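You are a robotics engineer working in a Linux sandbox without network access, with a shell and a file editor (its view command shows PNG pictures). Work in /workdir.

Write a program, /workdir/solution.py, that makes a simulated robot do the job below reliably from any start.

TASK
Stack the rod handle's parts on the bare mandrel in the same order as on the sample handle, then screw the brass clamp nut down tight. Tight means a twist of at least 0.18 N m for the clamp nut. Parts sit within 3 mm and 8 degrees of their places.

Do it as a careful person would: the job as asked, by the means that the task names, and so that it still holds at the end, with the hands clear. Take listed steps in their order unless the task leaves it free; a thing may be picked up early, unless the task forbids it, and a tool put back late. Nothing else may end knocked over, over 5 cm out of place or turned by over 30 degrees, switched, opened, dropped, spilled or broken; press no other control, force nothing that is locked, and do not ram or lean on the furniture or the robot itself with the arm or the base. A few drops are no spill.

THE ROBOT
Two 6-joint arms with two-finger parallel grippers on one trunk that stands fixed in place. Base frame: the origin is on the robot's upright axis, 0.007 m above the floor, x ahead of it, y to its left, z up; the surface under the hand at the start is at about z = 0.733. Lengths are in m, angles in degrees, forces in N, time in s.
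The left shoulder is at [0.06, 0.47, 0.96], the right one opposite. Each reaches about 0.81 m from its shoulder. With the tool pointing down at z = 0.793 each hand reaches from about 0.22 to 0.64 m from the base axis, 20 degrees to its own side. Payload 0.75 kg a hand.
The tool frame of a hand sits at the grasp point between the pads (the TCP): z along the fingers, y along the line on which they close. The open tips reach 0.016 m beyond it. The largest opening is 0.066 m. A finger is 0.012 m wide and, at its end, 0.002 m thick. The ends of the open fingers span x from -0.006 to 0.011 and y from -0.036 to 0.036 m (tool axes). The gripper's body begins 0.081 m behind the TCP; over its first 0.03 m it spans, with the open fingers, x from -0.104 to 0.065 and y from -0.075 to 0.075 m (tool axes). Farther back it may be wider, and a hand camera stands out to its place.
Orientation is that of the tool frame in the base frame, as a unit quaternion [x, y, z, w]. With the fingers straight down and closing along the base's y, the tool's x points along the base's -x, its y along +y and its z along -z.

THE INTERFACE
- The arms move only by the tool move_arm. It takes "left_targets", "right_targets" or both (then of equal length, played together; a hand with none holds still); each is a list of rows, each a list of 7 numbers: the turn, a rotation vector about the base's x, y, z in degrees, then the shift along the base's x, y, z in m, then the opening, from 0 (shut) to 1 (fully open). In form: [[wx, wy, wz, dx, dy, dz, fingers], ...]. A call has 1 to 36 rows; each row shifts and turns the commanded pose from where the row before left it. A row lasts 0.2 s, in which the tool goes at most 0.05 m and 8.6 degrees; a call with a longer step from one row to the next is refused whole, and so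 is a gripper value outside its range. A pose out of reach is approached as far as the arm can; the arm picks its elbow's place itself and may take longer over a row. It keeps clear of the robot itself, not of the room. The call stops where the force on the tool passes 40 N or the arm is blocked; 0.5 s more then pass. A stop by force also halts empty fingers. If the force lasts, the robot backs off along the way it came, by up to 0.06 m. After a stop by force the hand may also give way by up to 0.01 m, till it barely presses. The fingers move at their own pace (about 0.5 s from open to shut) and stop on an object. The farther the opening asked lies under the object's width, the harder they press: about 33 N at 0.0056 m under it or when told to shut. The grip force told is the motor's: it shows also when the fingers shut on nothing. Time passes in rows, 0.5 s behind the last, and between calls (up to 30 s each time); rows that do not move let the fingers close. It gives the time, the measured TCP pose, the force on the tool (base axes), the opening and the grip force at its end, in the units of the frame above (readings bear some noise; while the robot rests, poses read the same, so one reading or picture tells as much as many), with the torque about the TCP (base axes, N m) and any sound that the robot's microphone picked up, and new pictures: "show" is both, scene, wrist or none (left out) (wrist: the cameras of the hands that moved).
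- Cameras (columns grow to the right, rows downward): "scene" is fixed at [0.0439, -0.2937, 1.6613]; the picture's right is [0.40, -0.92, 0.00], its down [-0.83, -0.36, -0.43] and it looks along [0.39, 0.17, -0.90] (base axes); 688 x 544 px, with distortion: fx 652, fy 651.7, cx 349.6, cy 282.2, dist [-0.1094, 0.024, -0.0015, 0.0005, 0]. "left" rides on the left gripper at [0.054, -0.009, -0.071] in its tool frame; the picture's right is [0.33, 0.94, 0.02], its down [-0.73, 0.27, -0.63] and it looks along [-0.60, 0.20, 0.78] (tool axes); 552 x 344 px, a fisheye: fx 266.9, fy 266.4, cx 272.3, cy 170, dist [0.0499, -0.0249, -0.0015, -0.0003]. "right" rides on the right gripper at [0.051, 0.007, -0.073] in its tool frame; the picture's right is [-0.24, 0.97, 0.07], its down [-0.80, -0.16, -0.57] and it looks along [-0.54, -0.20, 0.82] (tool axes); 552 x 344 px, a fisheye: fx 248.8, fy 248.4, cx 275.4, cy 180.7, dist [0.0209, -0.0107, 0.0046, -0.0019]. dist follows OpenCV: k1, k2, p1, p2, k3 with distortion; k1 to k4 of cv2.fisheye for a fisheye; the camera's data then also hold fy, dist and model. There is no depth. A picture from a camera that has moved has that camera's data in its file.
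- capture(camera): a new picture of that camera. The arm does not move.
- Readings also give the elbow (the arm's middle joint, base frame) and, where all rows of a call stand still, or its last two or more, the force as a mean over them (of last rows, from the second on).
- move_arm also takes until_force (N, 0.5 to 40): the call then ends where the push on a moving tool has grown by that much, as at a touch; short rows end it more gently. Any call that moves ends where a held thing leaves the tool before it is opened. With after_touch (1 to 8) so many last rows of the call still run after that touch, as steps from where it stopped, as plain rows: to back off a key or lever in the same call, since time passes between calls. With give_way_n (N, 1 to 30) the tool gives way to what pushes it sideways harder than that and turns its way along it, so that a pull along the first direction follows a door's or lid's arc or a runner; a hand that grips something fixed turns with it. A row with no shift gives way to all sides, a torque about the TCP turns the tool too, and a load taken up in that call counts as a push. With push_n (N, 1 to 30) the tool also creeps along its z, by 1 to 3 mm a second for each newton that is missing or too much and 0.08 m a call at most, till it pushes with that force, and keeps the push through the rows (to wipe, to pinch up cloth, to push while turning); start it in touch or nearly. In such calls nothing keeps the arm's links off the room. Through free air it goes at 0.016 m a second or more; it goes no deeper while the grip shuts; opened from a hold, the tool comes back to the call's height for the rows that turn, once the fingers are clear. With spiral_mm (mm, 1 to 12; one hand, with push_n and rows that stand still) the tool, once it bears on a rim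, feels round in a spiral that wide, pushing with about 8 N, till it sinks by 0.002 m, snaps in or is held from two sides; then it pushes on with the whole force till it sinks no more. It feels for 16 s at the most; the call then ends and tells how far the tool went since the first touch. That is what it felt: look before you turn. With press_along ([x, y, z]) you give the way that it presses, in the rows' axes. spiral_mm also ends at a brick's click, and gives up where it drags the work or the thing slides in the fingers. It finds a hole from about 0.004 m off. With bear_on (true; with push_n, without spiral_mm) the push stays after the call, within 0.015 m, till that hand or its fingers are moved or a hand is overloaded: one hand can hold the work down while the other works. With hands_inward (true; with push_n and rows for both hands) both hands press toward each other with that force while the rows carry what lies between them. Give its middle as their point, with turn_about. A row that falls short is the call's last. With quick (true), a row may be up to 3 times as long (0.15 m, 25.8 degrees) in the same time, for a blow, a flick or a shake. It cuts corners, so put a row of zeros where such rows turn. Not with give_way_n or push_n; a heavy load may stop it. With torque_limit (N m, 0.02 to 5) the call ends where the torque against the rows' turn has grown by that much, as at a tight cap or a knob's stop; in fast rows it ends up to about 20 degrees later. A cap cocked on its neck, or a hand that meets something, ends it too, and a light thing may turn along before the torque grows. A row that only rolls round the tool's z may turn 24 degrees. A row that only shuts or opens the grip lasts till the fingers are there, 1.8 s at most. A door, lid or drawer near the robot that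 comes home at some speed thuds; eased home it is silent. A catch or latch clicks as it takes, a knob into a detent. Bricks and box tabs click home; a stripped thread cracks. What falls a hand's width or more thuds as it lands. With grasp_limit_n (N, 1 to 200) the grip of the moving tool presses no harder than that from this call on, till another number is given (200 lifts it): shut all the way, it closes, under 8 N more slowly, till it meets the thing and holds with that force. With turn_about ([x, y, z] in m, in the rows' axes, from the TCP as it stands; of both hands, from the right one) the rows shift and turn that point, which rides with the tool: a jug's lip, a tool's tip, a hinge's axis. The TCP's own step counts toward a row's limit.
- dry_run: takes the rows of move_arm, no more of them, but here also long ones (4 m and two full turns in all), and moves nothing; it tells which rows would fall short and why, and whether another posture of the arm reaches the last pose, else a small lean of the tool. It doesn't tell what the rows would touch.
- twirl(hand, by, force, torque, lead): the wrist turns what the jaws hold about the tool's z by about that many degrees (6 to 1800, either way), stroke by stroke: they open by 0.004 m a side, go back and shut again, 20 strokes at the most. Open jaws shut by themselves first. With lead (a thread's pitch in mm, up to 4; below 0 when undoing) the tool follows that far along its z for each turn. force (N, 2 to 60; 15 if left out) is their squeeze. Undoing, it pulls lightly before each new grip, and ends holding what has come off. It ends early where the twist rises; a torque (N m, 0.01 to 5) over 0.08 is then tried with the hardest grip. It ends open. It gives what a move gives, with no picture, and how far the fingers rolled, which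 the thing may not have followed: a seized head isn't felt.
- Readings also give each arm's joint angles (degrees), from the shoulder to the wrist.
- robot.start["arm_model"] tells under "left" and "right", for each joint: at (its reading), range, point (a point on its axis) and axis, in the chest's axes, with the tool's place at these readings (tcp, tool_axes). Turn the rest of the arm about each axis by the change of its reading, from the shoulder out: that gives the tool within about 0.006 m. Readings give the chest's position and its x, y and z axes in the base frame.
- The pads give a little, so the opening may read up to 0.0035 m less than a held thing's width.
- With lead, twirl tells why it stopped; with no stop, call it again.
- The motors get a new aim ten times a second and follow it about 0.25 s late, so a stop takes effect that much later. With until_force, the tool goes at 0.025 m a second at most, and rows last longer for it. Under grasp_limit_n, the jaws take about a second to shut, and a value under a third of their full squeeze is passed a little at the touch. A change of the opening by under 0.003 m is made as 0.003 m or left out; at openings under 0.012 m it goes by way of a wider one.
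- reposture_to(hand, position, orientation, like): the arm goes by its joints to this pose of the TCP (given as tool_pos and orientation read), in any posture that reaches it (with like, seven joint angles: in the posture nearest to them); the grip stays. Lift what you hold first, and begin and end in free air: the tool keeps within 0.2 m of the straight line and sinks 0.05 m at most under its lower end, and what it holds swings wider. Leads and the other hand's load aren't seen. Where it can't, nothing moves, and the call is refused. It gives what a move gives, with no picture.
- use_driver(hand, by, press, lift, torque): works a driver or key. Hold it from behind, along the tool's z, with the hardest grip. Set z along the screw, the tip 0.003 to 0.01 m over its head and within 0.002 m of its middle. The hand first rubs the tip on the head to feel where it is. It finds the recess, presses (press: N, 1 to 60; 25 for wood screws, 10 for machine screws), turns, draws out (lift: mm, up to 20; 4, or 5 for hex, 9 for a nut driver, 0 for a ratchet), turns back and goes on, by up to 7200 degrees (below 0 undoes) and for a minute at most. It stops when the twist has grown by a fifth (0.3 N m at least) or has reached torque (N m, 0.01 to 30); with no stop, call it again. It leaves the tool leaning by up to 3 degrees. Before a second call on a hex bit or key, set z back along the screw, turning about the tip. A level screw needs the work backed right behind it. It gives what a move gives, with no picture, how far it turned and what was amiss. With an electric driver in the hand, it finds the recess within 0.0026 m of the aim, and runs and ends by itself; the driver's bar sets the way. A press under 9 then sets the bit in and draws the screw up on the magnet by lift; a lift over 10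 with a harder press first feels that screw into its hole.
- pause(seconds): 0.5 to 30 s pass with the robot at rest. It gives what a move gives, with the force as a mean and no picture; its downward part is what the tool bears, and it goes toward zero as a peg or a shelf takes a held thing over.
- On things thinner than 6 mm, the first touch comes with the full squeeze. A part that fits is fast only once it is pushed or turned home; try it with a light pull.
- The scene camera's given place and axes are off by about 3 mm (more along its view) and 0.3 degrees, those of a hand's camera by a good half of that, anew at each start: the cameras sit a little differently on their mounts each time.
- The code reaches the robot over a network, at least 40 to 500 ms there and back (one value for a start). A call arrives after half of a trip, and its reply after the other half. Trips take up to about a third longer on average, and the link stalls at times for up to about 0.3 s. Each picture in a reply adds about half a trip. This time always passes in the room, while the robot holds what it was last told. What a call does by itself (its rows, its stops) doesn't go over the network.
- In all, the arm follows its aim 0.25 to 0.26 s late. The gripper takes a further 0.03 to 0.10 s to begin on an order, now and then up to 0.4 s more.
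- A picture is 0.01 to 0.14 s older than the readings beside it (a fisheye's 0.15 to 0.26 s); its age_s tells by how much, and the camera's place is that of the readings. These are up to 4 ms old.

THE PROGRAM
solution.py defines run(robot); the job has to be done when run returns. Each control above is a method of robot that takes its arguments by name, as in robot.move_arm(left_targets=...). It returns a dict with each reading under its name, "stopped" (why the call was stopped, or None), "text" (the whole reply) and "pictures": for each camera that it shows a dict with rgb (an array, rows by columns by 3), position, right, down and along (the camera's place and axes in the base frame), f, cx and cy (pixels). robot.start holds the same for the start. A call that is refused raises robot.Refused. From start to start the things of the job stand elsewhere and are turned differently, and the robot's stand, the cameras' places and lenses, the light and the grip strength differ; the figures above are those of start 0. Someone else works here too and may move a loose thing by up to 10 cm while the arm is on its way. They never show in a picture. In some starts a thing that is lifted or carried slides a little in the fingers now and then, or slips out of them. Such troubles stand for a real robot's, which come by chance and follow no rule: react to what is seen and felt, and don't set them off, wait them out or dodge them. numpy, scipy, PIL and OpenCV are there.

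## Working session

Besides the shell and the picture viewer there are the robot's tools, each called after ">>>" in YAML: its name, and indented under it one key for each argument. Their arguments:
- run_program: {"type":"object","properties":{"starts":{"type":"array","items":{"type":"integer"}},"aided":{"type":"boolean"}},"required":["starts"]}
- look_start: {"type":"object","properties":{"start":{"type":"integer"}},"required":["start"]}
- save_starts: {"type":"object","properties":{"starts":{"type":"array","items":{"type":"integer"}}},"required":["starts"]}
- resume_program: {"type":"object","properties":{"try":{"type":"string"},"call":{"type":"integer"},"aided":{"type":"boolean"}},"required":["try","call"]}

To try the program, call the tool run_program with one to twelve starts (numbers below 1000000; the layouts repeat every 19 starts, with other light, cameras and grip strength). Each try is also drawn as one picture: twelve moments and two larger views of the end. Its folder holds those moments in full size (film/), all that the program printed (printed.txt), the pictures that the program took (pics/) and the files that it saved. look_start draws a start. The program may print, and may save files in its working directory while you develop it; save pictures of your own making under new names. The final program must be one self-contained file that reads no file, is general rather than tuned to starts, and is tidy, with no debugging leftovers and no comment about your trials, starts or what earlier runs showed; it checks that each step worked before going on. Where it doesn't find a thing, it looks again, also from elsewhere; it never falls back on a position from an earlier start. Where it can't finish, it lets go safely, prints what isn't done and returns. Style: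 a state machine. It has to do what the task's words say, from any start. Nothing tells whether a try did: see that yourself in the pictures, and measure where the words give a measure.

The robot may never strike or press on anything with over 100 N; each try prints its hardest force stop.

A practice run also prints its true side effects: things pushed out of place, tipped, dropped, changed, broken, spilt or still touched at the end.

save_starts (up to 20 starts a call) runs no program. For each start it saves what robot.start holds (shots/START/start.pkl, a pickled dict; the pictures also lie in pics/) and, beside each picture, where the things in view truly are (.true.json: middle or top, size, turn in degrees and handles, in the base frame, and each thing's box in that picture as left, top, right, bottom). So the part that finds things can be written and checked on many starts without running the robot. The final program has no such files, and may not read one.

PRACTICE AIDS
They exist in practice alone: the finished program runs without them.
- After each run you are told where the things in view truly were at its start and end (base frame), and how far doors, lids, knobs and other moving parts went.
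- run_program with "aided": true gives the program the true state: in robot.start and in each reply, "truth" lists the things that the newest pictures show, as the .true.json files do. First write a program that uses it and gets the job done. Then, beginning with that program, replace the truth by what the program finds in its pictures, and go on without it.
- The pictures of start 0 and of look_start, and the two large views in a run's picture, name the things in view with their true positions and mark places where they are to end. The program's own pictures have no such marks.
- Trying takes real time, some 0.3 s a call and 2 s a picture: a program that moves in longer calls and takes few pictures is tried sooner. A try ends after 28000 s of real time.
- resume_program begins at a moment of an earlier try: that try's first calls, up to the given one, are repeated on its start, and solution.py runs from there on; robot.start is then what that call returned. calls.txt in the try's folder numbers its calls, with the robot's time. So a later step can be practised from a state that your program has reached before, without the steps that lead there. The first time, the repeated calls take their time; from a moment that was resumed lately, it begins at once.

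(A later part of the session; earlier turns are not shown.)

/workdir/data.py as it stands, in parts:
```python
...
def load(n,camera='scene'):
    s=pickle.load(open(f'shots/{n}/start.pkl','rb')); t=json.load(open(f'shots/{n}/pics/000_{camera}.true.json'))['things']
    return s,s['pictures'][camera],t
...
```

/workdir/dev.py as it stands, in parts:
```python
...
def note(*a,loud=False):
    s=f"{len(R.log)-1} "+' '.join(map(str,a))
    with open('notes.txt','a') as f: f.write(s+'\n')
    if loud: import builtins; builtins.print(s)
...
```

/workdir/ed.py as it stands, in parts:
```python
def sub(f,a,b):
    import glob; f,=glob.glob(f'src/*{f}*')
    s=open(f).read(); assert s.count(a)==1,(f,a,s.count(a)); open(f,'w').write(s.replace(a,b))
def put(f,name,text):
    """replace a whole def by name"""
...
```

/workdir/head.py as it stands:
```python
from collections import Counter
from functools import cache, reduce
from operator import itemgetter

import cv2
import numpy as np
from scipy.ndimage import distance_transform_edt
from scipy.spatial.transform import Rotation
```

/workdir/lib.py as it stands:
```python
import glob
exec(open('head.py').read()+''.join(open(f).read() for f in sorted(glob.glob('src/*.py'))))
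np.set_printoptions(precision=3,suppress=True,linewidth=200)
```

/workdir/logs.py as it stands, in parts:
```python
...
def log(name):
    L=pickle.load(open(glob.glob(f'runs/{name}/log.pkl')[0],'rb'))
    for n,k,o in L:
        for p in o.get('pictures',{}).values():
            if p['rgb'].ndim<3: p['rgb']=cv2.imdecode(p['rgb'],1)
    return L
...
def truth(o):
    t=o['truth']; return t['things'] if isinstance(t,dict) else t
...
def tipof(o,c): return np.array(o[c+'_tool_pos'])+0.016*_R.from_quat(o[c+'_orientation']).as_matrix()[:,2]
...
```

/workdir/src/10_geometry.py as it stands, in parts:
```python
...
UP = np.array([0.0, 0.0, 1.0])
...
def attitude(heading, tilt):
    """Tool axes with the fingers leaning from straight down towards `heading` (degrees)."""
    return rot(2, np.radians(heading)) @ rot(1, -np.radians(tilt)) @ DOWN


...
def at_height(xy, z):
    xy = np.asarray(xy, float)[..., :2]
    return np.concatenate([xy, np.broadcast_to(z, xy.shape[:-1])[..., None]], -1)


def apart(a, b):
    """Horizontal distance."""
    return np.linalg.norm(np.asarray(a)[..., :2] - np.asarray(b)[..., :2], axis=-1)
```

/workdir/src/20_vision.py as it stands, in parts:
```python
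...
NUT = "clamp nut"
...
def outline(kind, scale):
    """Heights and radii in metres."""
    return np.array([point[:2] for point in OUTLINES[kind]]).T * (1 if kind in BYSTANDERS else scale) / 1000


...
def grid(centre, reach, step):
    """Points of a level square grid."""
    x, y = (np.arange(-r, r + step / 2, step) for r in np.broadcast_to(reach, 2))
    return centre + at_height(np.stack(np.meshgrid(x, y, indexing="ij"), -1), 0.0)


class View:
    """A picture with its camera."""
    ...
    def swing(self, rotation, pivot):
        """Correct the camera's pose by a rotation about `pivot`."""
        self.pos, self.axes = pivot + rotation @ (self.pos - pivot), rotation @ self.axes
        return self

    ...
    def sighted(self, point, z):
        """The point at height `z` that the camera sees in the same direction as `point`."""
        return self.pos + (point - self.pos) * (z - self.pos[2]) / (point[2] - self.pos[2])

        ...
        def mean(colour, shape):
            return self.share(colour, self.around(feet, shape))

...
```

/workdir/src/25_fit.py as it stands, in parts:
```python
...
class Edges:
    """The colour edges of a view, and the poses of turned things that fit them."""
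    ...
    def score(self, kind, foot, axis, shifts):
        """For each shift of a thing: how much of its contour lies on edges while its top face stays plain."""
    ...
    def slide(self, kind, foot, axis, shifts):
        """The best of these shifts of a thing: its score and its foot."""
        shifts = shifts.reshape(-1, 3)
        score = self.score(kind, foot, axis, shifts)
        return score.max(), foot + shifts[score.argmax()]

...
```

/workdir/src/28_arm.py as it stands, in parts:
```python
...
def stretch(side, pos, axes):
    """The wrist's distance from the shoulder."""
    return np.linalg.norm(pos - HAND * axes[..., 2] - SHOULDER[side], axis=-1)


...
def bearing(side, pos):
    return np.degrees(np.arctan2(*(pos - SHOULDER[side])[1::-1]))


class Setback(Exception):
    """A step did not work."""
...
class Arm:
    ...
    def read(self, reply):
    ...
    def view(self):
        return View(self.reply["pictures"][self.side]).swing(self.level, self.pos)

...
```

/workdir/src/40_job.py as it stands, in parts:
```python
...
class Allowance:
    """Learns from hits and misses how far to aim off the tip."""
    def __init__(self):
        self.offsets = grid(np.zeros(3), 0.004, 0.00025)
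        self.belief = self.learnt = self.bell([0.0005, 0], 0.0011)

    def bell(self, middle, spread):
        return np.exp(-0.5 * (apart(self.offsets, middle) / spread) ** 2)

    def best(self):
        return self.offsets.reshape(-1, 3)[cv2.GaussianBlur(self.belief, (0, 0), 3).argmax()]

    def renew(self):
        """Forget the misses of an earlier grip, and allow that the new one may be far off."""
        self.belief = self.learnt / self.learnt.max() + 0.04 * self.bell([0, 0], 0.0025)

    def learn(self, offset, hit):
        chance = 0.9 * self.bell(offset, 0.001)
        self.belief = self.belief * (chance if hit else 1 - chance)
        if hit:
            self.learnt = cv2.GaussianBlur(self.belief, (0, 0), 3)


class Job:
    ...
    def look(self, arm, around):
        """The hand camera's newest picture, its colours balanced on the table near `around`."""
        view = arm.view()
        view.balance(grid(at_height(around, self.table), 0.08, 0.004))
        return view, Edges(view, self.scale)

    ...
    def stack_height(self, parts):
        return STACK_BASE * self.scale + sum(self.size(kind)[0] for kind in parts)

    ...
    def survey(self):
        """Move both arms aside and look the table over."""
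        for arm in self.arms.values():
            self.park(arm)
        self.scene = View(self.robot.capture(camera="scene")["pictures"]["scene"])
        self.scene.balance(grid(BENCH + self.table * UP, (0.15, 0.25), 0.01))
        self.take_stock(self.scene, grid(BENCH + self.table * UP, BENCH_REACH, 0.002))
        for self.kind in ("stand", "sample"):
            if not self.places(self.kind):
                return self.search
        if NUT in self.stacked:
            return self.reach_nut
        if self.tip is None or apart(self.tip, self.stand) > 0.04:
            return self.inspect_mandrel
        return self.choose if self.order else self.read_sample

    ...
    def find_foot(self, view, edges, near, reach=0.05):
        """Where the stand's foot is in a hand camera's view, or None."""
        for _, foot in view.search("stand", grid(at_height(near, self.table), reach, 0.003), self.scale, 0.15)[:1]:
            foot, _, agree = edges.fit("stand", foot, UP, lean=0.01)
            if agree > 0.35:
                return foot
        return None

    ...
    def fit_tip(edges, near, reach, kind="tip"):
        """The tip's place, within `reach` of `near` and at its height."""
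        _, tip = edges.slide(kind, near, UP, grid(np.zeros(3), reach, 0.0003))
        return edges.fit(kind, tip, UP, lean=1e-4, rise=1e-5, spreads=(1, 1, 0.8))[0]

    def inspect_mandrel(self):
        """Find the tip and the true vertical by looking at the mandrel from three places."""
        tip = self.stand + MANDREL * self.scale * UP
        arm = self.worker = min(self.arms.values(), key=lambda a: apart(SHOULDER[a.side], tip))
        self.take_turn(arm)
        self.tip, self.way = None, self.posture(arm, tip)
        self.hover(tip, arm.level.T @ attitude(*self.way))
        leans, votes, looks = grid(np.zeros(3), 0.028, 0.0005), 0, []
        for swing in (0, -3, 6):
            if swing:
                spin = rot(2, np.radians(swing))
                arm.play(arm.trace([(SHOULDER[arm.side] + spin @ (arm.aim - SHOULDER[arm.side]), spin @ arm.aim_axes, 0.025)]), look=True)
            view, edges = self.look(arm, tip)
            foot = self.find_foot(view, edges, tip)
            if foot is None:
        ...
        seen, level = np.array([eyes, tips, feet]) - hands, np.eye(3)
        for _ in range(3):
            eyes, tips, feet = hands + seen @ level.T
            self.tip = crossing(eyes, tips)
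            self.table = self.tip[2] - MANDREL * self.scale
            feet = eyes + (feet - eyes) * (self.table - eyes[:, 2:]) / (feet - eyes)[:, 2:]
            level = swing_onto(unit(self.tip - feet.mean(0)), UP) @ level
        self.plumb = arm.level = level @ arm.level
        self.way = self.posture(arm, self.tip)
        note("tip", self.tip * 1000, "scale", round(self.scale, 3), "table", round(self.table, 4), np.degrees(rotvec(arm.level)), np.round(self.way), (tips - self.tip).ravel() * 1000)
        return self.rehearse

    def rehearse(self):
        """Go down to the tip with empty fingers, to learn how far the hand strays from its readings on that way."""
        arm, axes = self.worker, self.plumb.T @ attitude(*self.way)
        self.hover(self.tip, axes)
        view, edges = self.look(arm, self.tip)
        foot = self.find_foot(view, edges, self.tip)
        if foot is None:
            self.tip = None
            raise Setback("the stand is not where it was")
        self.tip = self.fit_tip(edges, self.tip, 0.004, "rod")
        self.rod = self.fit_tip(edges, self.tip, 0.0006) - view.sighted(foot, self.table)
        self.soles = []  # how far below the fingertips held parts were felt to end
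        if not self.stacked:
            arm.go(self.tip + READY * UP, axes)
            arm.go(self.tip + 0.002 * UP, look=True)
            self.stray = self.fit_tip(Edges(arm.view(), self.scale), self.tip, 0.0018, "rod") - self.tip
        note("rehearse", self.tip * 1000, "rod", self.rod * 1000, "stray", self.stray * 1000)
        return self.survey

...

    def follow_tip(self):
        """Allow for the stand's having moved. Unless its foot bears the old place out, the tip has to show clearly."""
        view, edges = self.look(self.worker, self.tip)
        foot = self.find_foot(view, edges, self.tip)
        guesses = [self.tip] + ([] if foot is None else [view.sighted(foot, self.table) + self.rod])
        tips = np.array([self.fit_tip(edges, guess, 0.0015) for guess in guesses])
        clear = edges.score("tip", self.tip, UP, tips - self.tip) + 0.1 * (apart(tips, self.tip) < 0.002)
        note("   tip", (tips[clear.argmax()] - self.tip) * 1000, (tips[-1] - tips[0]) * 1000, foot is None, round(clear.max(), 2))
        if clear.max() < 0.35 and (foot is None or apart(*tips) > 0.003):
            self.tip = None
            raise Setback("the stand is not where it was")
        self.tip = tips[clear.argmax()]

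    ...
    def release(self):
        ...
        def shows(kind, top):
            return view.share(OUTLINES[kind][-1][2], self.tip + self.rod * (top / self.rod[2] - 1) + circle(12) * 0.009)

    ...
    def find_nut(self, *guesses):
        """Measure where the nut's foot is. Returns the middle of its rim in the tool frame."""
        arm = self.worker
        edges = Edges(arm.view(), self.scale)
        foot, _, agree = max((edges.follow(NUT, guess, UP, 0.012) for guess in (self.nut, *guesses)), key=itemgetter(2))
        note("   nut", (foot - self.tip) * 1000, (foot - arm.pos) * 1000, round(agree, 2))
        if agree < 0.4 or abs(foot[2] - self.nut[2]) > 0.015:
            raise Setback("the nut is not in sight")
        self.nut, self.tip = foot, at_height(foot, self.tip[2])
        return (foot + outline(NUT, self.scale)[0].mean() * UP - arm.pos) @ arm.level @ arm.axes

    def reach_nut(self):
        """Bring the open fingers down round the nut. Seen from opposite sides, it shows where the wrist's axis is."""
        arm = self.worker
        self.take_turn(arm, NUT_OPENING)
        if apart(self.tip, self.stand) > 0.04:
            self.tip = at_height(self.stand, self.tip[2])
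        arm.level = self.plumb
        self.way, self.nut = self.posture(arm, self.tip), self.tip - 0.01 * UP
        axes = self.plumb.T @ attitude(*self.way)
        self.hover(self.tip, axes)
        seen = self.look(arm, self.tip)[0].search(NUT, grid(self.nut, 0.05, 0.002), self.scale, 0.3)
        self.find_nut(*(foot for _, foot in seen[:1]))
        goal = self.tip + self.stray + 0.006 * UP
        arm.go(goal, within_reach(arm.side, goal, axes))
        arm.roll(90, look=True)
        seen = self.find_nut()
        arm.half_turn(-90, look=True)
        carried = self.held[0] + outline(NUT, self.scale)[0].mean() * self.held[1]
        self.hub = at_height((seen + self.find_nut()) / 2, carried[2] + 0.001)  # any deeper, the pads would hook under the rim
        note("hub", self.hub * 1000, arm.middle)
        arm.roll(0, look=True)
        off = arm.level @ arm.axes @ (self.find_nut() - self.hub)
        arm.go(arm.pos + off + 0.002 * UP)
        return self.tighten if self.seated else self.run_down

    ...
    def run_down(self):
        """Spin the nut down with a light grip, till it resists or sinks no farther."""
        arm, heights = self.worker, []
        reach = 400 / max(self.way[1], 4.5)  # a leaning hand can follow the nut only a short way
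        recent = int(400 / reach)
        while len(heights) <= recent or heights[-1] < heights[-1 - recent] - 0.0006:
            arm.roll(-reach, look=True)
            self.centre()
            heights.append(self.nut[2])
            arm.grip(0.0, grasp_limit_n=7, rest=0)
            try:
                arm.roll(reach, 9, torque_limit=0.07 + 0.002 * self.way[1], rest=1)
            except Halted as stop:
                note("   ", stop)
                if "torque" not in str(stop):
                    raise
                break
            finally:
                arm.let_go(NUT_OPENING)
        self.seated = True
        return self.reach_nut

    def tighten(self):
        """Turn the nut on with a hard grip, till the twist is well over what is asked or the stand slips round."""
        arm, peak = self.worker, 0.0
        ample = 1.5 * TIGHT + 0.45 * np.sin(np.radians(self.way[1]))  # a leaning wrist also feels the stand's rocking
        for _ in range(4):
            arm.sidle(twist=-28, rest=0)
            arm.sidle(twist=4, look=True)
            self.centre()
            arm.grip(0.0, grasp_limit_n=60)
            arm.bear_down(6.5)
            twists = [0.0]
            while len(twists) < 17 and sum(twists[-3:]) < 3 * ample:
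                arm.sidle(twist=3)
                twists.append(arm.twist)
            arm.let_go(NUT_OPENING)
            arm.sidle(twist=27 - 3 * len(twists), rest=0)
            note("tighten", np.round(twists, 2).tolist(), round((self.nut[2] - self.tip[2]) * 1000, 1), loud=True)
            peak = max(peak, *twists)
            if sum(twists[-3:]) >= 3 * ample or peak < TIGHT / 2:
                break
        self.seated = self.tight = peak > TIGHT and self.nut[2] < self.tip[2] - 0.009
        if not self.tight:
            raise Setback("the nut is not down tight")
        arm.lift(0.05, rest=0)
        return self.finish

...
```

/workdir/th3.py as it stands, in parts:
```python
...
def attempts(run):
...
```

```bash
cd /workdir && cat > al2.py <<'EOF'
from th3 import *
import glob,os
np.set_printoptions(precision=2,suppress=True,linewidth=200)
if not os.path.exists('x_bias.pkl'):
    D={}
    for f in sorted(glob.glob('runs/03[56]*/notes.txt')):
        run=f.split('/')[1]
        for a in attempts(run):
            tr=a['tr']
            if tr[-1,7]>90 or a['off'][1]>3.2 and not a['s']['soles'] and a['a']-a['k'][0]<3: continue
            j=np.flatnonzero(tr[:,5]>-1.0)[-1]
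            D.setdefault(run,{}).setdefault(a['k'][0],[]).append(tr[j,3:5]-tr[j,:2])
    pickle.dump(D,open('x_bias.pkl','wb'))
D=pickle.load(open('x_bias.pkl','rb'))
A=[];H=[]
for run,h in D.items():
    m=np.array([np.mean(v,0) for v in h.values()]); a=np.concatenate([(v-np.mean(v,0))*np.sqrt(len(v)/(len(v)-1)) for v in h.values() if len(v)>1])
    print(run,'mean',np.median(m,0),'hold sd',m.std(0),'attempt sd',a.std(0),[len(v) for v in h.values()]); A.append(a)
EOF
python al2.py
```

```text
035_start13 mean [-1.72 -0.24] hold sd [0.61 0.55] attempt sd [0.45 0.39] [1, 1, 1, 1, 1, 1, 1, 1, 1, 2, 1]
035_start17 mean [ 1.79 -0.17] hold sd [2.27 0.87] attempt sd [0.8  0.53] [9, 2, 1, 1, 3, 10, 2, 9, 2, 2, 1, 2, 1, 3, 2, 2, 2]
035_start18 mean [0.03 0.89] hold sd [0.44 0.27] attempt sd [0.08 0.1 ] [1, 1, 2, 1, 1, 1, 1, 1, 1, 1, 1]
035_start23 mean [0.09 0.29] hold sd [1.14 0.66] attempt sd [0.66 0.37] [2, 1, 1, 2, 5, 1, 10, 2, 1, 1, 1, 1, 2, 1]
035_start27 mean [-0.16 -0.06] hold sd [0.77 0.42] attempt sd [1.05 0.49] [4, 3, 1, 2, 6, 1, 1, 1, 1, 1, 1, 1]
036_start14 mean [0.08 0.01] hold sd [0.7 0.5] attempt sd [0.86 0.46] [3, 1, 1, 1, 4, 1, 10, 1, 4, 1, 10, 10]
036_start19 mean [-0.67  1.23] hold sd [0.84 0.44] attempt sd [0.67 0.61] [10, 1, 1, 1, 2, 5, 1, 1, 1, 3, 4]
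036_start20 mean [-0.96  0.39] hold sd [0.61 0.5 ] attempt sd [0.78 0.52] [4, 1, 2, 3, 3, 6, 7, 2, 1, 1, 10]
036_start21 mean [-0.32  0.1 ] hold sd [0.98 0.33] attempt sd [0.99 0.37] [1, 1, 1, 6, 2, 1, 5, 1, 1, 1, 1, 4, 2, 6, 1]
036_start24 mean [-0.48  0.37] hold sd [0.39 0.32] attempt sd [0.87 0.28] [1, 1, 1, 1, 1, 1, 2, 1, 1, 3, 2, 1]
036_start26 mean [ 0.44 -0.32] hold sd [0.93 0.34] attempt sd [0.77 0.36] [1, 4, 5, 2, 1, 2, 1, 1, 1, 1, 1, 4]
036_start29 mean [-0.44 -0.62] hold sd [0.62 0.55] attempt sd [0.52 0.43] [3, 5, 3, 2, 1, 1, 3, 1, 1, 1, 3]
036_start33 mean [0.41 0.22] hold sd [0.5  0.49] attempt sd [0.57 0.23] [1, 1, 3, 1, 1, 3, 1, 3, 1, 1, 1]
```

```bash
cd /workdir && cat > al3.py <<'EOF'
from lib import *
import glob,re,pickle
np.set_printoptions(precision=1,suppress=True,linewidth=250)
for f in sorted(glob.glob('runs/036*/notes.txt')):
    run=f.split('/')[1]; S=pickle.load(open(f'runs/{run}/snaps.pkl','rb')); N=open(f).read(); E=[]; I=[]; last=None
    for m in re.finditer(r'(\d+) +(STOPPED|IN) \[(.*?)\] drop (\S+)',N):
        i=int(m[1]); k=max(k for k in S if k[0]<i); s=S[k]; r=np.array(m[3].split(),float)/1000
        if k!=last:
            al=Allowance(); al.learnt=s['belief']; al.renew(); last=k
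            if not s['soles']: continue
        b=al.best(); al.learn(r,r[2]<-0.0035); E.append((r-b)[:2]*1000); I.append(b[:2]*1000)
    E=np.array(E); I=np.array(I); print(run,s['way'][1],'exec mean',E.mean(0),'sd',E.std(0),'intended',I.mean(0),I.std(0),E[:22,0])
EOF
python al3.py
```

```text
036_start14 0 exec mean [0.1 0.2] sd [0.6 0.6] intended [-0.7 -0.4] [1.5 1. ] [ 1.1 -1.1 -0.7  0.8 -0.3  0.4 -1.6 -0.5  0.6 -0.5 -0.1 -0.1  0.5  0.1 -0.1  0.5  0.4 -0.3 -0.4  0.1 -0.8 -0.7]
036_start19 7 exec mean [-0.5 -0.3] sd [2.  0.9] intended [-0.4 -1.3] [1.1 1.2] [ 0.1 -0.5  0.3  0.1 -0.4  0.6  2.   1.   0.1  0.5  0.4  0.8 -0.5 -0.5 -0.4  0.8  0.3  0.8 -0.5 -0.2  0.5  0.1]
036_start20 21 exec mean [ 0.1 -0.1] sd [0.8 0.6] intended [ 0.6 -0.4] [0.8 1. ] [ 0.1  0.5  2.2  0.9  0.1  0.3  2.   0.9 -1.1 -1.3  1.2 -0.4 -1.4  0.1  0.1  0.1 -0.9  0.  -0.6 -0.   0.3 -0.7]
036_start21 0 exec mean [-0.  -0.1] sd [0.7 0.4] intended [ 1.1 -0. ] [1.1 0.6] [ 0.1  0.1  0.2 -1.  -0.4 -0.4 -0.5 -0.2 -0.3 -0.3  0.4  0.2 -0.2 -0.2 -0.7  0.3 -0.7 -0.7 -0.3 -0.3  2.7 -0.6]
036_start24 2 exec mean [-1.5  0.1] sd [2.8 0.5] intended [-0.2 -0. ] [0.4 0.2] [-0.3 -0.1 -0.8  0.3 -0.5 -0.3 -0.5 -0.2 -0.3 -0.9 -5.8 -8.  -7.9 -0.  -0.   0.6]
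036_start26 14 exec mean [-0. -0.] sd [1.  0.7] intended [-0.6 -0. ] [1.1 0.3] [-0.7  0.1 -2.8 -0.1  0.2  2.  -0.2  0.8  2.2 -0.2  0.2 -0.9 -0.4 -1.9 -0.8  0.3 -0.6 -0.2  0.5 -0.2  0.1  0.7]
036_start29 0 exec mean [ 0.1 -0. ] sd [0.7 0.6] intended [-0.1  0.6] [0.4 0.6] [ 0.7 -0.8 -0.1  0.7  1.1 -0.5  0.   0.7  1.1 -0.3 -1.3 -0.7 -0.4 -0.5  0.5  0.4  0.8  0.7 -0.2  1.2  0.4 -0.7]
036_start33 0 exec mean [0.  0.2] sd [0.6 0.4] intended [-0.7 -0.1] [0.6 0.3] [-0.5 -0.7 -0.   0.4  0.2  0.9 -0.4  0.6 -0.6 -0.3 -0.3 -0.8  0.8  0.1 -0.8  0.7  1.1]
```

```bash
cd /workdir && cat > al4.py <<'EOF'
import numpy as np,cv2
g=np.stack(np.meshgrid(*[np.arange(-4,4.1,.25)]*2,indexing='ij'),-1)
def bell(m,s): return np.exp(-.5*(((g-m)/s)**2).sum(-1))
def sim(prior,p0,cs,tail,ts,blur,n=250,keep=0):
    rng=np.random.default_rng(1); N=[]
    for _ in range(n):
        b=rng.normal([-.25,.15],[.8,.5]); learnt=bell([.3,0],prior)
        for k in range(11):
            h=b+rng.normal(0,[2.2,.8] if rng.random()<.05 else [.55,.3]); bel=learnt/learnt.max()+tail*bell(0,ts)
            for a in range(1,16):
                o=g.reshape(-1,2)[cv2.GaussianBlur(bel,(0,0),3).argmax()]+rng.normal(0,[.7,.5])
                hit=np.hypot(*(o+h+rng.normal(0,[.7,.28])))<1.35 and rng.random()<.92
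                c=p0*bell(o,cs); bel=bel*(c if hit else 1-c)
                if hit: learnt=cv2.GaussianBlur(bel,(0,0),sigmaX=blur[1],sigmaY=blur[0]); break
            N.append(a)
    N=np.array(N); return round(N.mean(),2),round((N>6).mean(),3),round((N>10).mean(),3),round((N>14).mean(),3)
for p in [(1.1,.9,1.0,.04,2.5,(3,3)),(1.1,.9,1.0,0,2.5,(3,3)),([1,.6],.8,[1.1,.9],0,2.5,(1,1)),([1,.6],.8,[1.1,.9],.01,[2.2,.9],(1,1)),([1,.6],.8,[1.1,.9],.03,[2.2,.9],(1,.5)),([1,.6],.8,[1.1,.9],.03,[2.2,.9],(2,1)),([1,.6],.6,1.1,.02,[2.2,.9],(1.5,1.5)),([1,.6],.6,1.1,.05,[2.2,.9],(1,1)),([1,.6],.7,1.0,.02,[2.2,.9],(1,1))]: print(p,sim(*p))
EOF
export OMP_NUM_THREADS=1; python al4.py
```

```text
(1.1, 0.9, 1.0, 0.04, 2.5, (3, 3)) (np.float64(2.75), np.float64(0.085), np.float64(0.044), np.float64(0.025))
(1.1, 0.9, 1.0, 0, 2.5, (3, 3)) (np.float64(2.56), np.float64(0.071), np.float64(0.036), np.float64(0.02))
([1, 0.6], 0.8, [1.1, 0.9], 0, 2.5, (1, 1)) (np.float64(2.14), np.float64(0.037), np.float64(0.017), np.float64(0.011))
([1, 0.6], 0.8, [1.1, 0.9], 0.01, [2.2, 0.9], (1, 1)) (np.float64(2.25), np.float64(0.049), np.float64(0.02), np.float64(0.01))
([1, 0.6], 0.8, [1.1, 0.9], 0.03, [2.2, 0.9], (1, 0.5)) (np.float64(2.17), np.float64(0.042), np.float64(0.017), np.float64(0.009))
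([1, 0.6], 0.8, [1.1, 0.9], 0.03, [2.2, 0.9], (2, 1)) (np.float64(2.22), np.float64(0.045), np.float64(0.023), np.float64(0.011))
([1, 0.6], 0.6, 1.1, 0.02, [2.2, 0.9], (1.5, 1.5)) (np.float64(2.14), np.float64(0.04), np.float64(0.019), np.float64(0.011))
([1, 0.6], 0.6, 1.1, 0.05, [2.2, 0.9], (1, 1)) (np.float64(2.29), np.float64(0.054), np.float64(0.023), np.float64(0.009))
([1, 0.6], 0.7, 1.0, 0.02, [2.2, 0.9], (1, 1)) (np.float64(2.29), np.float64(0.055), np.float64(0.028), np.float64(0.015))
```

```bash
cd /workdir && cat ft1.py | head -30; cat > ft2.py <<'EOF'
import sys,re
from lib import *; from logs import *
np.set_printoptions(precision=1,suppress=True,linewidth=250)
for run in sys.argv[1:]:
    L=log(run); S=pickle.load(open(f'runs/{run}/snaps.pkl','rb')); N=open(f'runs/{run}/notes.txt').read(); last=None; print(run); line=''
    for m in re.finditer(r'(\d+)    tip \[(.*?)\] \[(.*?)\] (\w+) (\S+)',N):
        i=int(m[1]); k=max(k for k in S if k[0]<i); s=S[k]; side=s['worker']
        if k!=last:
            if line: print(line)
            tip=s['tip']; last=k; n=0; line=f"{i} {(['stand']+s['stacked'])[-1][:5]}:"
        old=tip; tip=tip+np.array(m[2].split(),float)/1000; n+=1
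        if not s['stacked'] or n>3: continue
        o=L[i][2]; view=View(o['pictures'][side]).swing(s['plumb'],tipof(o,side)); e=Edges(view,s['scale']); kind=s['stacked'][-1]
        h=lambda k:outline(k,s['scale'])[0][-1]
        top=STACK_BASE*s['scale']+sum(map(h,s['stacked'])); down=s['rod']*(top/s['rod'][2]-1)
        sc,foot=e.slide(kind,old+down-h(kind)*UP,UP,grid(np.zeros(3),0.008,0.0005))
        foot,_,agree=e.fit(kind,foot,UP,lean=1e-4,rise=0.003,spreads=(2,1.4,1,1))
        g=view.sighted(foot+h(kind)*UP,(old+down)[2])-down
        line+=f" | {(g-tip)[:2]*1000} a{agree:.2f} c{m[5]}"
    print(line)
EOF
export OMP_NUM_THREADS=1; python ft2.py 035_start27 036_start20 035_start23 | tr -s ' ' | sed 's/\[ /[/g'
```

```text
import sys,pickle,re
from lib import *; from logs import *
note=lambda *a,**k:None
out=[]
for run in sys.argv[2:]:
    run='034_start'+run; L=log(run); S=pickle.load(open(f'runs/{run}/snaps.pkl','rb')); N=open(f'runs/{run}/notes.txt').read(); last=None; prev=None
    for m in re.finditer(r'(\d+)    tip \[(.*?)\] \[(.*?)\] (\w+) (\S+)',N):
        i=int(m[1]); k=max(k for k in S if k[0]<i); s=S[k]
        if k!=last: tip=s['tip'].copy(); last=k
        job=Job.__new__(Job); vars(job).update(s); side=s['worker']; o=L[i][2]
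        view=View(o['pictures'][side]).swing(s['plumb'],tipof(o,side)); view.balance(grid(at_height(tip,job.table),0.08,0.004)); edges=Edges(view,job.scale)
        M=[t for t in truth(o) if t['name']=='mandrel stand'][0]; c=np.array(M['centre'])
        foot=job.find_foot(view,edges,tip); sc=lambda t:edges.score("tip",t,UP,np.zeros((1,3)))[0]
        a=job.fit_tip(edges,tip,0.0015); b=None if foot is None else job.fit_tip(edges,view.sighted(foot,job.table)+job.rod,0.0015); w=job.fit_tip(edges,tip,0.006)
        out.append(dict(run=run,i=i,n=len(s['stacked']),moved=0 if prev is None else apart(c,prev),tip=tip.copy(),true=c,a=a,b=b,w=w,sa=sc(a),sb=None if b is None else sc(b),sw=sc(w),e=None if foot is None else view.sighted(foot,job.table)+job.rod)); prev=c
        tip=tip+np.array(m[2].split(),float)/1000
pickle.dump(out,open(f'v/ft{sys.argv[1]}.pkl','wb'))
035_start27
102 stand:
183 stand:
243 butt : | [0.2 -0.4] a0.75 c0.76
304 blue : | [0.7 0.1] a0.82 c0.84 | [1. 0.2] a0.85 c0.73
343 long : | [-5.9 5.5] a0.49 c0.08 | [0.2 -0.3] a0.72 c0.63 | [-0.1 0.1] a0.71 c0.65
467 burl : | [-2.3 1.8] a0.70 c0.86
541 red r: | [0.3 -0.2] a0.80 c0.68
646 reel : | [-0.5 0.6] a0.54 c0.65
676 blue : | [0.5 0.1] a0.82 c0.65
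795 short: | [0.5 -0.1] a0.78 c0.75
821 burl : | [5.2 -3.7] a0.56 c0.8
848 windi: | [0.4 -0.5] a0.75 c0.65
036_start20
35 stand:
104 butt : | [-6.2 -7.8] a0.00 c0.88
152 blue : | [-7.9 -8. ] a0.00 c0.84 | [-7.6 -7.4] a0.00 c0.83
195 long : | [0.1 -0.2] a0.83 c0.86 | [0.1 0.3] a0.65 c0.78 | [-8.5 -8.5] a0.00 c0.84
251 burl : | [-0.5 -0.3] a0.69 c0.84 | [-0.5 -0.2] a0.70 c0.79 | [4.3 -7.6] a0.71 c0.83
313 red r: | [-0.7 0. ] a0.61 c0.77 | [-1. -0.2] a0.67 c0.82 | [-0.8 -0. ] a0.62 c0.8
408 reel : | [-0.3 0.3] a0.62 c0.84 | [-0.1 0.3] a0.62 c0.84 | [-0.2 0.5] a0.63 c0.84
558 blue : | [-0.6 -0.6] a0.70 c0.86 | [-0.7 -0.4] a0.75 c0.83
612 short: | [0.3 -0.2] a0.84 c0.78
640 burl : | [0.5 0.4] a0.71 c0.89
668 windi: | [0.3 0.2] a0.73 c0.82 | [0.3 0.1] a0.71 c0.85 | [-0.2 -0. ] a0.71 c0.83
035_start23
68 stand:
162 butt : | [-0.6 -0.9] a0.63 c0.48
245 blue : | [0.2 -0.6] a0.87 c0.57
280 long : | [-0.2 0.8] a0.69 c0.51 | [-0.3 0.6] a0.69 c0.54
354 burl : | [0. -0.4] a0.61 c0.49 | [-2.6 2.6] a0.50 c0.4 | [1.3 -1.2] a0.63 c0.45
444 burl : | [0. 0.8] a0.64 c0.56 | [0.1 -0.6] a0.66 c0.6
497 red r: | [-0.2 0.1] a0.76 c0.48 | [-0. -0.] a0.71 c0.47 | [0.4 0. ] a0.75 c0.49
657 red r: | [0.2 -0. ] a0.79 c0.54 | [0.3 -0.2] a0.73 c0.48 | [0.2 -0.2] a0.78 c0.59
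744 reel : | [-0.3 -0.1] a0.56 c0.49
816 blue : | [0.8 -0.7] a0.72 c0.54
878 short: | [-0.1 0. ] a0.77 c0.55
963 burl : | [-0. -0.9] a0.75 c0.7
975 burl : | [0. -1.] a0.80 c0.69 | [0.5 -1.7] a0.80 c0.63
1048 windi: | [0.8 -0.7] a0.65 c0.57
```

```bash
cd /workdir && cat > sd1.py <<'EOF'
import glob
from logs import *
np.set_printoptions(precision=1,suppress=True,linewidth=250)
for f in sorted(glob.glob('runs/03[56]*/notes.txt')):
    run=f.split('/')[1]; L=pickle.load(open(f'runs/{run}/log.pkl','rb')); S=pickle.load(open(f'runs/{run}/snaps.pkl','rb')); E=[]; D=[]
    for (i,n),s in S.items():
        if n in('choose','reach_nut') and s['stand'] is not None and s['tip'] is not None:
            T=[t for t in truth(L[i][2]) if t['name']=='mandrel stand']
            if T and 'scene' in L[i][2].get('pictures',{}): E.append((s['stand']-T[0]['centre'])[:2]*1000); D.append((s['tip']-s['stand'])[:2]*1000)
    E=np.array(E); D=np.array(D); print(run,E[0],'max dev',np.linalg.norm(E-E[0],axis=1).max().round(1),'tip-stand',D[0],np.linalg.norm(D-D[0],axis=1).max().round(1))
EOF
python sd1.py; sed -n 75,150p src/20_vision.py
```

```text
035_start13 [-5.3 -3.5] max dev 1.1 tip-stand [4.  8.4] 1.8
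035_start14 [ 1.2 -1.1] max dev 0.2 tip-stand [ 4.5 10.6] 0.2
035_start17 [-0.5 -1.2] max dev 1.2 tip-stand [4.2 0.9] 1.9
035_start18 [ 3.1 10.5] max dev 0.2 tip-stand [ -7.  -19.2] 0.7
035_start23 [-1.6 -5.2] max dev 1.1 tip-stand [-4.8 -2.8] 2.2
035_start27 [-2.6 -4.5] max dev 0.4 tip-stand [ 2.1 -0.3] 1.1
036_start14 [ 1.1 -1. ] max dev 3.5 tip-stand [ 4.7 10.4] 5.8
036_start19 [-4.  -2.9] max dev 39.4 tip-stand [ 2.4 -6.4] 41.1
036_start20 [-1.5  3.9] max dev 1.0 tip-stand [ 5.3 -1.2] 1.3
036_start21 [10.5  0.2] max dev 1.0 tip-stand [-11.1   0.9] 1.0
036_start24 [-3.  -6.3] max dev 0.5 tip-stand [4.4 4.7] 0.5
036_start26 [-8.7 -1.8] max dev 0.4 tip-stand [10.7 -3.3] 0.8
036_start29 [2.9 5.8] max dev 1.9 tip-stand [ 3.6 -1. ] 5.6
036_start33 [-2.5 -4.7] max dev 0.3 tip-stand [10.2 11.1] 0.5
class View:
    """A picture with its camera."""

    def __init__(self, picture):
        self.data = picture
        self.pos = np.array(picture["position"])
        self.axes = np.array([picture["right"], picture["down"], picture["along"]]).T
        self.rgb = np.asarray(picture["rgb"], np.float32)
        self.tones, self.bare, self.grey, self.maps = None, None, None, {}

    def swing(self, rotation, pivot):
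        """Correct the camera's pose by a rotation about `pivot`."""
        self.pos, self.axes = pivot + rotation @ (self.pos - pivot), rotation @ self.axes
        return self

    def project(self, points):
        x, y, z = np.moveaxis((points - self.pos) @ self.axes, -1, 0)
        k = self.data["dist"]
        if self.data["model"] == "fisheye":
            r = np.hypot(x, y) + 1e-12
            t = np.arctan2(r, z)
            gain = t * (1 + t**2 * np.polyval(k[::-1], np.minimum(t**2, 2.0))) / r
            a, b = x * gain, y * gain
        else:
            x, y = x / z, y / z
            r2 = x * x + y * y
            gain = 1 + r2 * (k[0] + r2 * (k[1] + r2 * k[4]))
            a = x * gain + 2 * k[2] * x * y + k[3] * (r2 + 2 * x * x)
            b = y * gain + 2 * k[3] * x * y + k[2] * (r2 + 2 * y * y)
        return np.stack([self.data["f"] * a + self.data["cx"], self.data["fy"] * b + self.data["cy"]], -1)

    def sighted(self, point, z):
        """The point at height `z` that the camera sees in the same direction as `point`."""
        return self.pos + (point - self.pos) * (z - self.pos[2]) / (point[2] - self.pos[2])

    @staticmethod
    def pick(image, pixels):
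        """The image's values at these pixels; zero outside it."""
        flat = pixels.reshape(-1, 2).astype(np.float32)
        rows = np.pad(flat, ((0, 1024 - len(flat) % 1024), (0, 0))).reshape(-1, 1024, 2)
        values = cv2.remap(image, rows, None, cv2.INTER_LINEAR)
        return values.reshape((-1,) + image.shape[2:])[:len(flat)].reshape(pixels.shape[:-1] + image.shape[2:])

    def balance(self, table_points):
        """Find the bare table, whose colour is the main bright one at these points, and relate all colours to it."""
        r, g, b = np.moveaxis(np.log(cv2.GaussianBlur(self.rgb, (0, 0), 0.8) + 12), -1, 0)
        tones = np.stack([(r + g + b) / 3, r - g, b - g], -1)
        seen = self.pick(cv2.blur(tones, (3, 3)), self.project(table_points)).reshape(-1, 3)
        seen = seen[seen[:, 0] > np.percentile(seen[seen[:, 0] > 0, 0], 90) - 0.35]
        seen = seen[::len(seen) // 600 + 1]
        alike = np.linalg.norm(seen[:, None, 1:] - seen[:, 1:], axis=-1) < 0.03
        tones = tones - np.median(seen[alike[alike.sum(1).argmax()]], 0)
        slope = np.hypot(*np.gradient(cv2.GaussianBlur(tones, (0, 0), 0.8), axis=(0, 1))).max(-1)
        plain = (slope < 0.022) & (np.hypot(tones[..., 1], tones[..., 2]) < 0.11) & (tones[..., 0] > -0.7)
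        count, regions = cv2.connectedComponents(cv2.erode(plain.astype(np.uint8), None), connectivity=4)
        size = np.bincount(regions.ravel())
        light, red, blue = (np.bincount(regions.ravel(), tones[..., i].ravel()) / size for i in range(3))
        bare = ((np.arange(count) > 0) & (size > 400) & (light > -0.3) & (np.hypot(red, blue) < 0.055))[regions].astype(np.float32)
        for width in (301, 91):
            tones -= cv2.blur(bare[..., None] * tones, (width, width)) / (cv2.blur(bare, (width, width)) + 0.02)[..., None]
        self.tones, self.bare = tones, cv2.dilate(bare.astype(np.uint8), None, iterations=2)
        self.grey = np.median(tones[(tones[..., 0] < -0.45) & (g > 3.5)], 0) * np.float32([0, 1, 1])

    def density(self, colour):
        mean, spread = np.float32(COLOURS[colour])
        return np.exp(-0.5 * (((self.tones - mean - self.grey * (colour != "table")) / spread) ** 2).sum(-1))

    def share(self, colour, points):
        """How well the picture has this colour at a set of points, from 0 to 1. Points outside it count little."""
        if colour not in self.maps:
            own = self.density(colour)
            rival = sum(self.density(other) for other in RIVALS.get(colour, ()))
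            rival = rival + (colour != "table") * 3 * self.density("table")
            self.maps[colour] = np.stack([own / (own + rival + np.float32(0.02)), np.ones_like(own)], -1)
        share, seen = np.moveaxis(self.pick(self.maps[colour], self.project(points)).mean(-2), -1, 0)
        return share / (0.1 + 0.9 * seen)
```

```bash
cd /workdir && cp -r src src_bak10 && cat > e52.py <<'EOF'
from ed import *
# allowance
sub('job','self.bell([0.0005, 0], 0.0011)','self.bell([0.0003, 0], [0.001, 0.0006])')
sub('job','''        return np.exp(-0.5 * (apart(self.offsets, middle) / spread) ** 2)''','''        return np.exp(-0.5 * (((self.offsets[..., :2] - middle[:2]) / spread) ** 2).sum(-1))''')
sub('job','0.04 * self.bell([0, 0], 0.0025)','0.02 * self.bell([0, 0], [0.0022, 0.0009])')
sub('job','0.9 * self.bell(offset, 0.001)','0.6 * self.bell(offset, 0.0011)')
sub('job','self.learnt = cv2.GaussianBlur(self.belief, (0, 0), 3)','self.learnt = cv2.GaussianBlur(self.belief, (0, 0), 1.5)')
# losing the tip
sub('job','''        if NUT in self.stacked:
            return self.reach_nut
        if self.tip is None or apart(self.tip, self.stand) > 0.04:
            return self.inspect_mandrel
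''','''        if self.tip is None or apart(self.tip, self.stand + self.stand_to_tip) > 0.012:
            if not self.stacked:
                return self.inspect_mandrel
            self.tip, self.soles = self.stand + self.stand_to_tip, []
            self.way = self.posture(self.tip)
        if NUT in self.stacked:
            return self.reach_nut
''')
put('job','posture','''
    def posture(self, tip):
        """The most upright way in which the working hand can reach the tip with its elbow well bent."""
        side = self.worker.side
        ways = [(bearing(side, tip), tilt) for tilt in range(45)]
        return next((way for way in ways if stretch(side, tip + READY * UP, self.plumb.T @ attitude(*way)) < 0.585), ways[-1])
''')
sub('job','''        self.tip, self.way = None, self.posture(arm, tip)
''','''        self.tip, self.plumb = None, arm.level
        self.way = self.posture(tip)
''')
sub('job','''        self.way = self.posture(arm, self.tip)
        note''','''        self.way = self.posture(self.tip)
        note''')
sub('job','''        self.soles = []  # how far''','''        self.stand_to_tip = self.tip - self.stand
        self.soles = []  # how far''')
sub('job','''        if apart(self.tip, self.stand) > 0.04:
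            self.tip = at_height(self.stand, self.tip[2])
        arm.level = self.plumb
        self.way, self.nut = self.posture(arm, self.tip), self.tip - 0.01 * UP
''','''        arm.level = self.plumb
        self.way, self.nut = self.posture(self.tip), self.tip - 0.012 * UP
''')
sub('job','abs(foot[2] - self.nut[2]) > 0.015','abs(foot[2] - self.nut[2]) > 0.018')
put('job','follow_tip','''
    def below_tip(self, height):
        """The way from the tip down the rod to this height over the table."""
        return self.rod * (height / self.rod[2] - 1)

    def follow_tip(self):
        """Allow for the stand's having moved. Unless its foot or the stack bears the old place out, the tip has to show clearly."""
        view, edges = self.look(self.worker, self.tip)
        foot = self.find_foot(view, edges, self.tip)
        guesses = [self.tip] + ([] if foot is None else [view.sighted(foot, self.table) + self.rod])
        for kind in self.stacked[-1:]:
            down = self.below_tip(self.stack_height(self.stacked[:-1]))
            guesses.append(edges.slide(kind, self.tip + down, UP, grid(np.zeros(3), 0.012, 0.0006))[1] - down)
        tips = np.array([self.fit_tip(edges, guess, 0.0015) for guess in guesses])
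        near = apart(tips[:, None], np.array(guesses)) < 0.002
        clear = edges.score("tip", self.tip, UP, tips - self.tip) + 0.1 * near.sum(1) + 0.05 * near[:, 0]
        note("   tip", (tips[clear.argmax()] - self.tip) * 1000 * (clear.max() > 0.5), ((np.array(guesses[1:] or guesses) - self.tip)[:, :2] * 1000).ravel(), foot is None, round(clear.max(), 2))
        if clear.max() > 0.5:
            self.tip = tips[clear.argmax()]
        elif all(apart(guess, self.tip) > 0.003 for guess in guesses[1:]):
            self.tip = None
            raise Setback("the stand is not where it was")
''')
sub('job','self.tip + self.rod * (top / self.rod[2] - 1) + circle','self.tip + self.below_tip(top) + circle')
# the nut's travel
sub('job','''        self.seated = True
        return self.reach_nut''','''        self.seated, self.nut_start = True, self.nut_start or heights[0]
        return self.reach_nut''')
sub('job','self.nut[2] < self.tip[2] - 0.009','self.nut[2] < self.nut_start - 0.003')
EOF
python e52.py; cat src/30_room.py; sed -n 150,222p src/20_vision.py; cat src/10_geometry.py | grep -A4 "^def"|grep -v "^--" | grep -v "^$"
```

```text
# ---------------------------------------------------------------- free space

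SHELF_FRONT, SHELF_TOP = 0.178, 0.836  # the robot's own shelf, which overhangs the table
BENCH, BENCH_REACH = np.array([0.39, 0.0, 0.0]), (0.3, 0.5)
CELL, LAYER = 0.004, 0.015


def hand_balls(opening):
    """Spheres (x, y, z, radius) in the tool frame that cover the hand; the first six are its fingertips."""
    half = opening * 500
    finger = [(0, 1, 10, 6), (1, 3, -2, 8), (2, 7, -18, 12), (2, 14, -38, 18), (0, 20, -62, 24)]
    balls = [(x, side * (half + y), z, r) for x, y, z, r in finger for side in (-1, 1)]
    balls += [(x, y, -92, 20) for x in (-12, 12) for y in (-58, -30, 30, 58)]
    balls += [(0, 0, -105, 34), (0, 0, -140, 36), (0, 0, -190, 42), (52, 0, -84, 17), (-93, 0, -118, 33), (-50, 0, -125, 26)]
    return np.array(balls) / 1000 - [0, 0, FINGERTIP, 0]


def comfortable(side, pos, axes):
    q = np.degrees(inverse(side, pos, axes))
    near = np.linalg.norm(pos - HAND * axes[..., 2] - SHOULDER[side], axis=-1) < REACH - 0.014
    return near & (q[..., 1] < 66) & (abs(q[..., 3]) < 75) & (q[..., 4] > 20) & (q[..., 4] < 117) & (abs(q[..., 5]) < 160)


class Room:
    """What stands in the hand's way: known upright cylinders, and whatever else hides the table."""

    def __init__(self, view, table, posts):
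        self.table = table
        self.posts = np.array(posts)  # x, y, radius, top
        self.cells = grid(BENCH + table * UP, BENCH_REACH, CELL)
        bare, bench = view.bare.copy(), np.zeros_like(view.bare)
        cv2.fillConvexPoly(bench, cv2.convexHull(cv2.findNonZero(bare)), 1)
        self.elbow_room = distance_transform_edt(view.pick(bare, view.project(self.cells)) > 0, CELL)
        for x, y, radius, top in self.posts:
            view.cover(bare, np.array([x, y, table]), radius + 0.009, top - table)
        columns = self.cells[:, :, None] + np.arange(6)[:, None] * LAYER * UP
        solid = np.logical_and.accumulate(view.pick(bare, view.project(columns)) == 0, axis=2)
        solid[view.pick(bench, view.project(self.cells)) == 0] = False
        self.clutter = distance_transform_edt(~np.pad(solid, ((0, 0), (0, 0), (0, 6))), (CELL, CELL, LAYER))

    def safety(self, side, pos, axes, opening, target):
        """For tool poses: the gap to the known things other than `target`, and the gap to the clutter."""
        balls = hand_balls(opening)
        centres = pos[..., None, :] + balls[:, :3] @ np.swapaxes(axes, -1, -2)
        q = inverse(side, pos, axes)
        forearm = (rot(2, q[..., 0]) @ rot(1, q[..., 1] + q[..., 2] - np.pi / 2))[..., None, :, 0]
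        wrist = (pos - HAND * axes[..., 2])[..., None, :]
        centres = np.concatenate([centres, wrist - forearm * np.arange(0.04, 0.25, 0.04)[:, None]], -2)
        radii = np.concatenate([balls[:, 3], np.full(6, 0.036)])
        posts = self.posts[(apart(self.posts, target) > 0.018) | (self.posts[:, 3] > self.table + 0.1)]
        beside = np.concatenate([apart(centres[..., None, :], posts) - posts[:, 2], centres[..., :1] - SHELF_FRONT], -1)
        over = centres[..., 2:] - np.append(posts[:, 3], SHELF_TOP)
        gap = np.hypot(np.maximum(beside, 0), np.maximum(over, 0)) + np.minimum(np.maximum(beside, over), 0)
        gap = gap.min(-1) - radii
        gap[..., :6] *= 2  # the fingertips are guided more closely than the rest
        index = np.round((centres - self.cells[0, 0]) / (CELL, CELL, LAYER)).astype(int)
        index = np.clip(index, 0, np.array(self.clutter.shape) - 1)
        return gap.min(-1), (self.clutter[tuple(np.moveaxis(index, -1, 0))] - radii).min(-1)

    def grasp(self, side, foot, opening, tilts, short=0.0, tried=()):
        """The best way for this hand to bring its fingertips to `foot`, or `short` of it: (merit, gap, heading, tilt)."""
        ways = [(bearing(side, foot) + swing, tilt) for swing in range(-150, 151, 6) for tilt in tilts]
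        axes = np.array([attitude(*way) for way in ways])
        pos = foot - short * rot(2, np.radians(ways)[:, 0])[..., 0]
        gap, loose = self.safety(side, pos, axes, opening, foot)
        swing, tilt = (np.array(ways) - [bearing(side, foot), 0]).T
        merit = np.minimum(gap, 0.03) + np.minimum(gap, 0) + 0.5 * (np.clip(loose, -0.02, 0.03) - 0.03) - 2e-5 * abs(swing) - 1.5e-4 * abs(tilt - tilts[0])
        merit -= 0.004 * (tilt < 0)
        for place, way in tried:
            merit -= 0.012 * (apart(place, foot) < 0.02) * np.exp(-2 * ((axes - attitude(*way)) ** 2).sum((1, 2)))
        merit[~comfortable(side, pos, axes)] = -1
        best = merit.argmax()
        return merit[best], gap[best], *ways[best]

    def free_spot(self, giver, taker, opening, giver_tilt, taker_tilt):
        """A roomy place on the table that suits both hands, and the giving hand's way there."""
        spots, room = self.cells[::5, ::5].reshape(-1, 3), self.elbow_room[::5, ::5].ravel()
        options = []
        for spot, free in zip(spots[room > 0.025], room[room > 0.025]):
            if max(apart(spot, SHOULDER[giver]), apart(spot, SHOULDER[taker])) < 0.7:
                merit, _, *way = self.grasp(giver, spot, opening, [giver_tilt])
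                beyond = spot + 0.02 * unit(at_height(spot - SHOULDER[taker], 0.0))  # where the part may just as well come to stand
                merit = min(merit, *(self.grasp(taker, place, opening, [taker_tilt])[0] for place in (spot, beyond)), 0.02)
                options.append((merit + 0.5 * min(free, 0.05) - 0.01 * apart(spot, SHOULDER[taker]) - 0.05 * max(abs(spot[1]) - 0.15, 0), spot, way))
        return max(options, key=first)[1:]
        return share / (0.1 + 0.9 * seen)

    def around(self, feet, shape):
        """`shape` placed on each foot, turned so that its x points to the camera."""
        x = unit(at_height(self.pos - feet, 0.0) + 1e-9)[..., None, :]
        return feet[..., None, :] + shape[:, :1] * x + shape[:, 1:2] * np.cross(UP, x) + shape[:, 2:] * UP

    def cover(self, mask, foot, radius, height):
        """Mark an upright cylinder's pixels in `mask`."""
        rims = np.concatenate([foot + circle(16) * radius + z * UP for z in (0, height)])
        cv2.fillConvexPoly(mask, cv2.convexHull(self.project(rims).round().astype(np.int32)), 1)

    def likeness(self, kind, feet, scale):
        """How well an upright thing of this kind standing at each of `feet` explains the picture."""
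        z, r = outline(kind, scale)
        colours = [point[2] for point in OUTLINES[kind]]
        distance = np.linalg.norm(self.pos - feet, axis=-1)
        steep, slant = (self.pos[2] - feet[:, 2]) / distance, apart(self.pos, feet) / distance
        blur = max(0.0025, 2.2 * distance.mean() / self.data["f"])
        before, behind = circle(6, -1.5, 1.5), circle(6, 1.64, 4.64)

        def mean(colour, shape):
            return self.share(colour, self.around(feet, shape))

        def light(shape):
            return self.pick(np.ascontiguousarray(self.tones[..., 0]), self.project(self.around(feet, shape)))

        if kind == "socket":  # a dark plug on a bright box
            plug, box = (np.concatenate([before * k + z[0] * UP, behind * k + z[-1] * UP]) for k in (0.75 * r[0], 1.7 * r[0]))
            bright = np.sort(light(box))[:, 2:6].mean(-1)
            contrast = bright - np.maximum(np.percentile(light(plug), 85, axis=-1), -0.7)
            return np.tanh(2 * contrast) * np.sqrt(mean("black", plug)) * (1 - 0.5 * mean("table", box))
        face = np.concatenate([circle(10) * (BORE + (r[-1] - BORE) * k) for k in (0.4, 0.7)]) + z[-1] * UP
        area = steep * np.pi * r[-1] ** 2
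        inside = area * mean(colours[-1], face)
        deep = np.array([blur / max(steep.mean(), 0.5), blur, 0])
        spill = [mean(colours[0], before * (r[0] + deep) + z[0] * UP),
                 mean(colours[-1], behind * (r.max() + deep) + z[-1] * UP)]
        for i in range(len(z) - 1):
            at = (np.arange(4) + 0.5) / 4
            zs, rs = z[i] + at * (z[i + 1] - z[i]), r[i] + at * (r[i + 1] - r[i])
            band = (r[i] + r[i + 1]) * (slant * (z[i + 1] - z[i]) + np.pi * steep * max(r[i] - r[i + 1] - 0.002, 0))
            inside = inside + band * mean(colours[i], np.concatenate([circle(4, -1.1, 1.1) * b + a * UP for a, b in zip(zs, rs)]))
            area = area + band
        score = inside / area * (1 - np.mean(spill, 0)) * (1 - 0.3 * np.max(spill, 0))
        if kind != "bottle":
            ground = np.concatenate([before * (r[0] + 2 * deep), behind * (r.max() + 2 * deep) + z[-1] * UP])
            score = score * np.clip(0.3 + 1.1 * mean("table", ground), 0, 1)
        if kind != "stand":
            hole, top = light(circle(4) * BORE * 0.4 + z[-1] * UP).mean(-1), light(face).mean(-1)
            if colours[-1] in ("cork", "silver"):
                score = score * np.clip(0.35 + 2 * (top - hole), 0.2, 1)
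            elif colours[-1] == "black":
                score = score * np.clip(0.85 + 2 * (top - hole), 0.4, 1)
            elif kind == "bottle":
                score = score * np.clip(1.2 - 3 * (top - hole), 0.2, 1)
        return score

    def search(self, kind, feet, scale, least=0.3):
        """Places among `feet` where this kind of thing seems to stand, best first, with their scores."""
        feet = feet.reshape(-1, 3)
        z, r = outline(kind, scale)
        feet = feet[self.share(OUTLINES[kind][-1][2], feet[:, None] + circle(3) * 0.72 * r[-1] + z[-1] * UP) > 0.25]
        if not len(feet):
            return []
        score, found = self.likeness(kind, feet, scale), []
        while score.max() > least and len(found) < 6:
            best = score.argmax()
            near = apart(feet, feet[best]) < 1.5 * r.max()
            weight = np.maximum(score - 0.93 * score[best], 0) * near
            found.append((float(score[best]), weight @ feet / weight.sum()))
            score = score * ~near
        return found
def unit(v):
    return v / np.linalg.norm(v, axis=-1, keepdims=True)
def rot(axis, angle):
    """Rotation matrices about one of the coordinate axes."""
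    angle = np.asarray(angle, float)
    m = np.zeros(angle.shape + (3, 3))
    i, j = (axis + 1) % 3, (axis + 2) % 3
def turn(rotvec):
    return Rotation.from_rotvec(rotvec).as_matrix()
def rotvec(matrix):
    return Rotation.from_matrix(matrix).as_rotvec()
def attitude(heading, tilt):
    """Tool axes with the fingers leaning from straight down towards `heading` (degrees)."""
    return rot(2, np.radians(heading)) @ rot(1, -np.radians(tilt)) @ DOWN
def way_of(axes, ahead):
    """The heading, within half a turn of `ahead`, and the tilt of these tool axes."""
    _, y, z = axes.T
    swing = (np.degrees(np.arctan2(-y[0], y[1])) - ahead + 180) % 360 - 180
    return np.array([ahead + swing, np.degrees(np.arcsin(np.cross(y, UP) @ z))])
def sideways(axis):
    """Two unit vectors square to `axis` and to each other."""
    return np.linalg.svd(axis[None])[2][1:]
def swing_onto(a, b):
    """The smallest rotation that takes the direction `a` to `b`."""
    return Rotation.align_vectors([b], [a])[0].as_matrix()
def at_height(xy, z):
    xy = np.asarray(xy, float)[..., :2]
    return np.concatenate([xy, np.broadcast_to(z, xy.shape[:-1])[..., None]], -1)
def apart(a, b):
    """Horizontal distance."""
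    return np.linalg.norm(np.asarray(a)[..., :2] - np.asarray(b)[..., :2], axis=-1)
```

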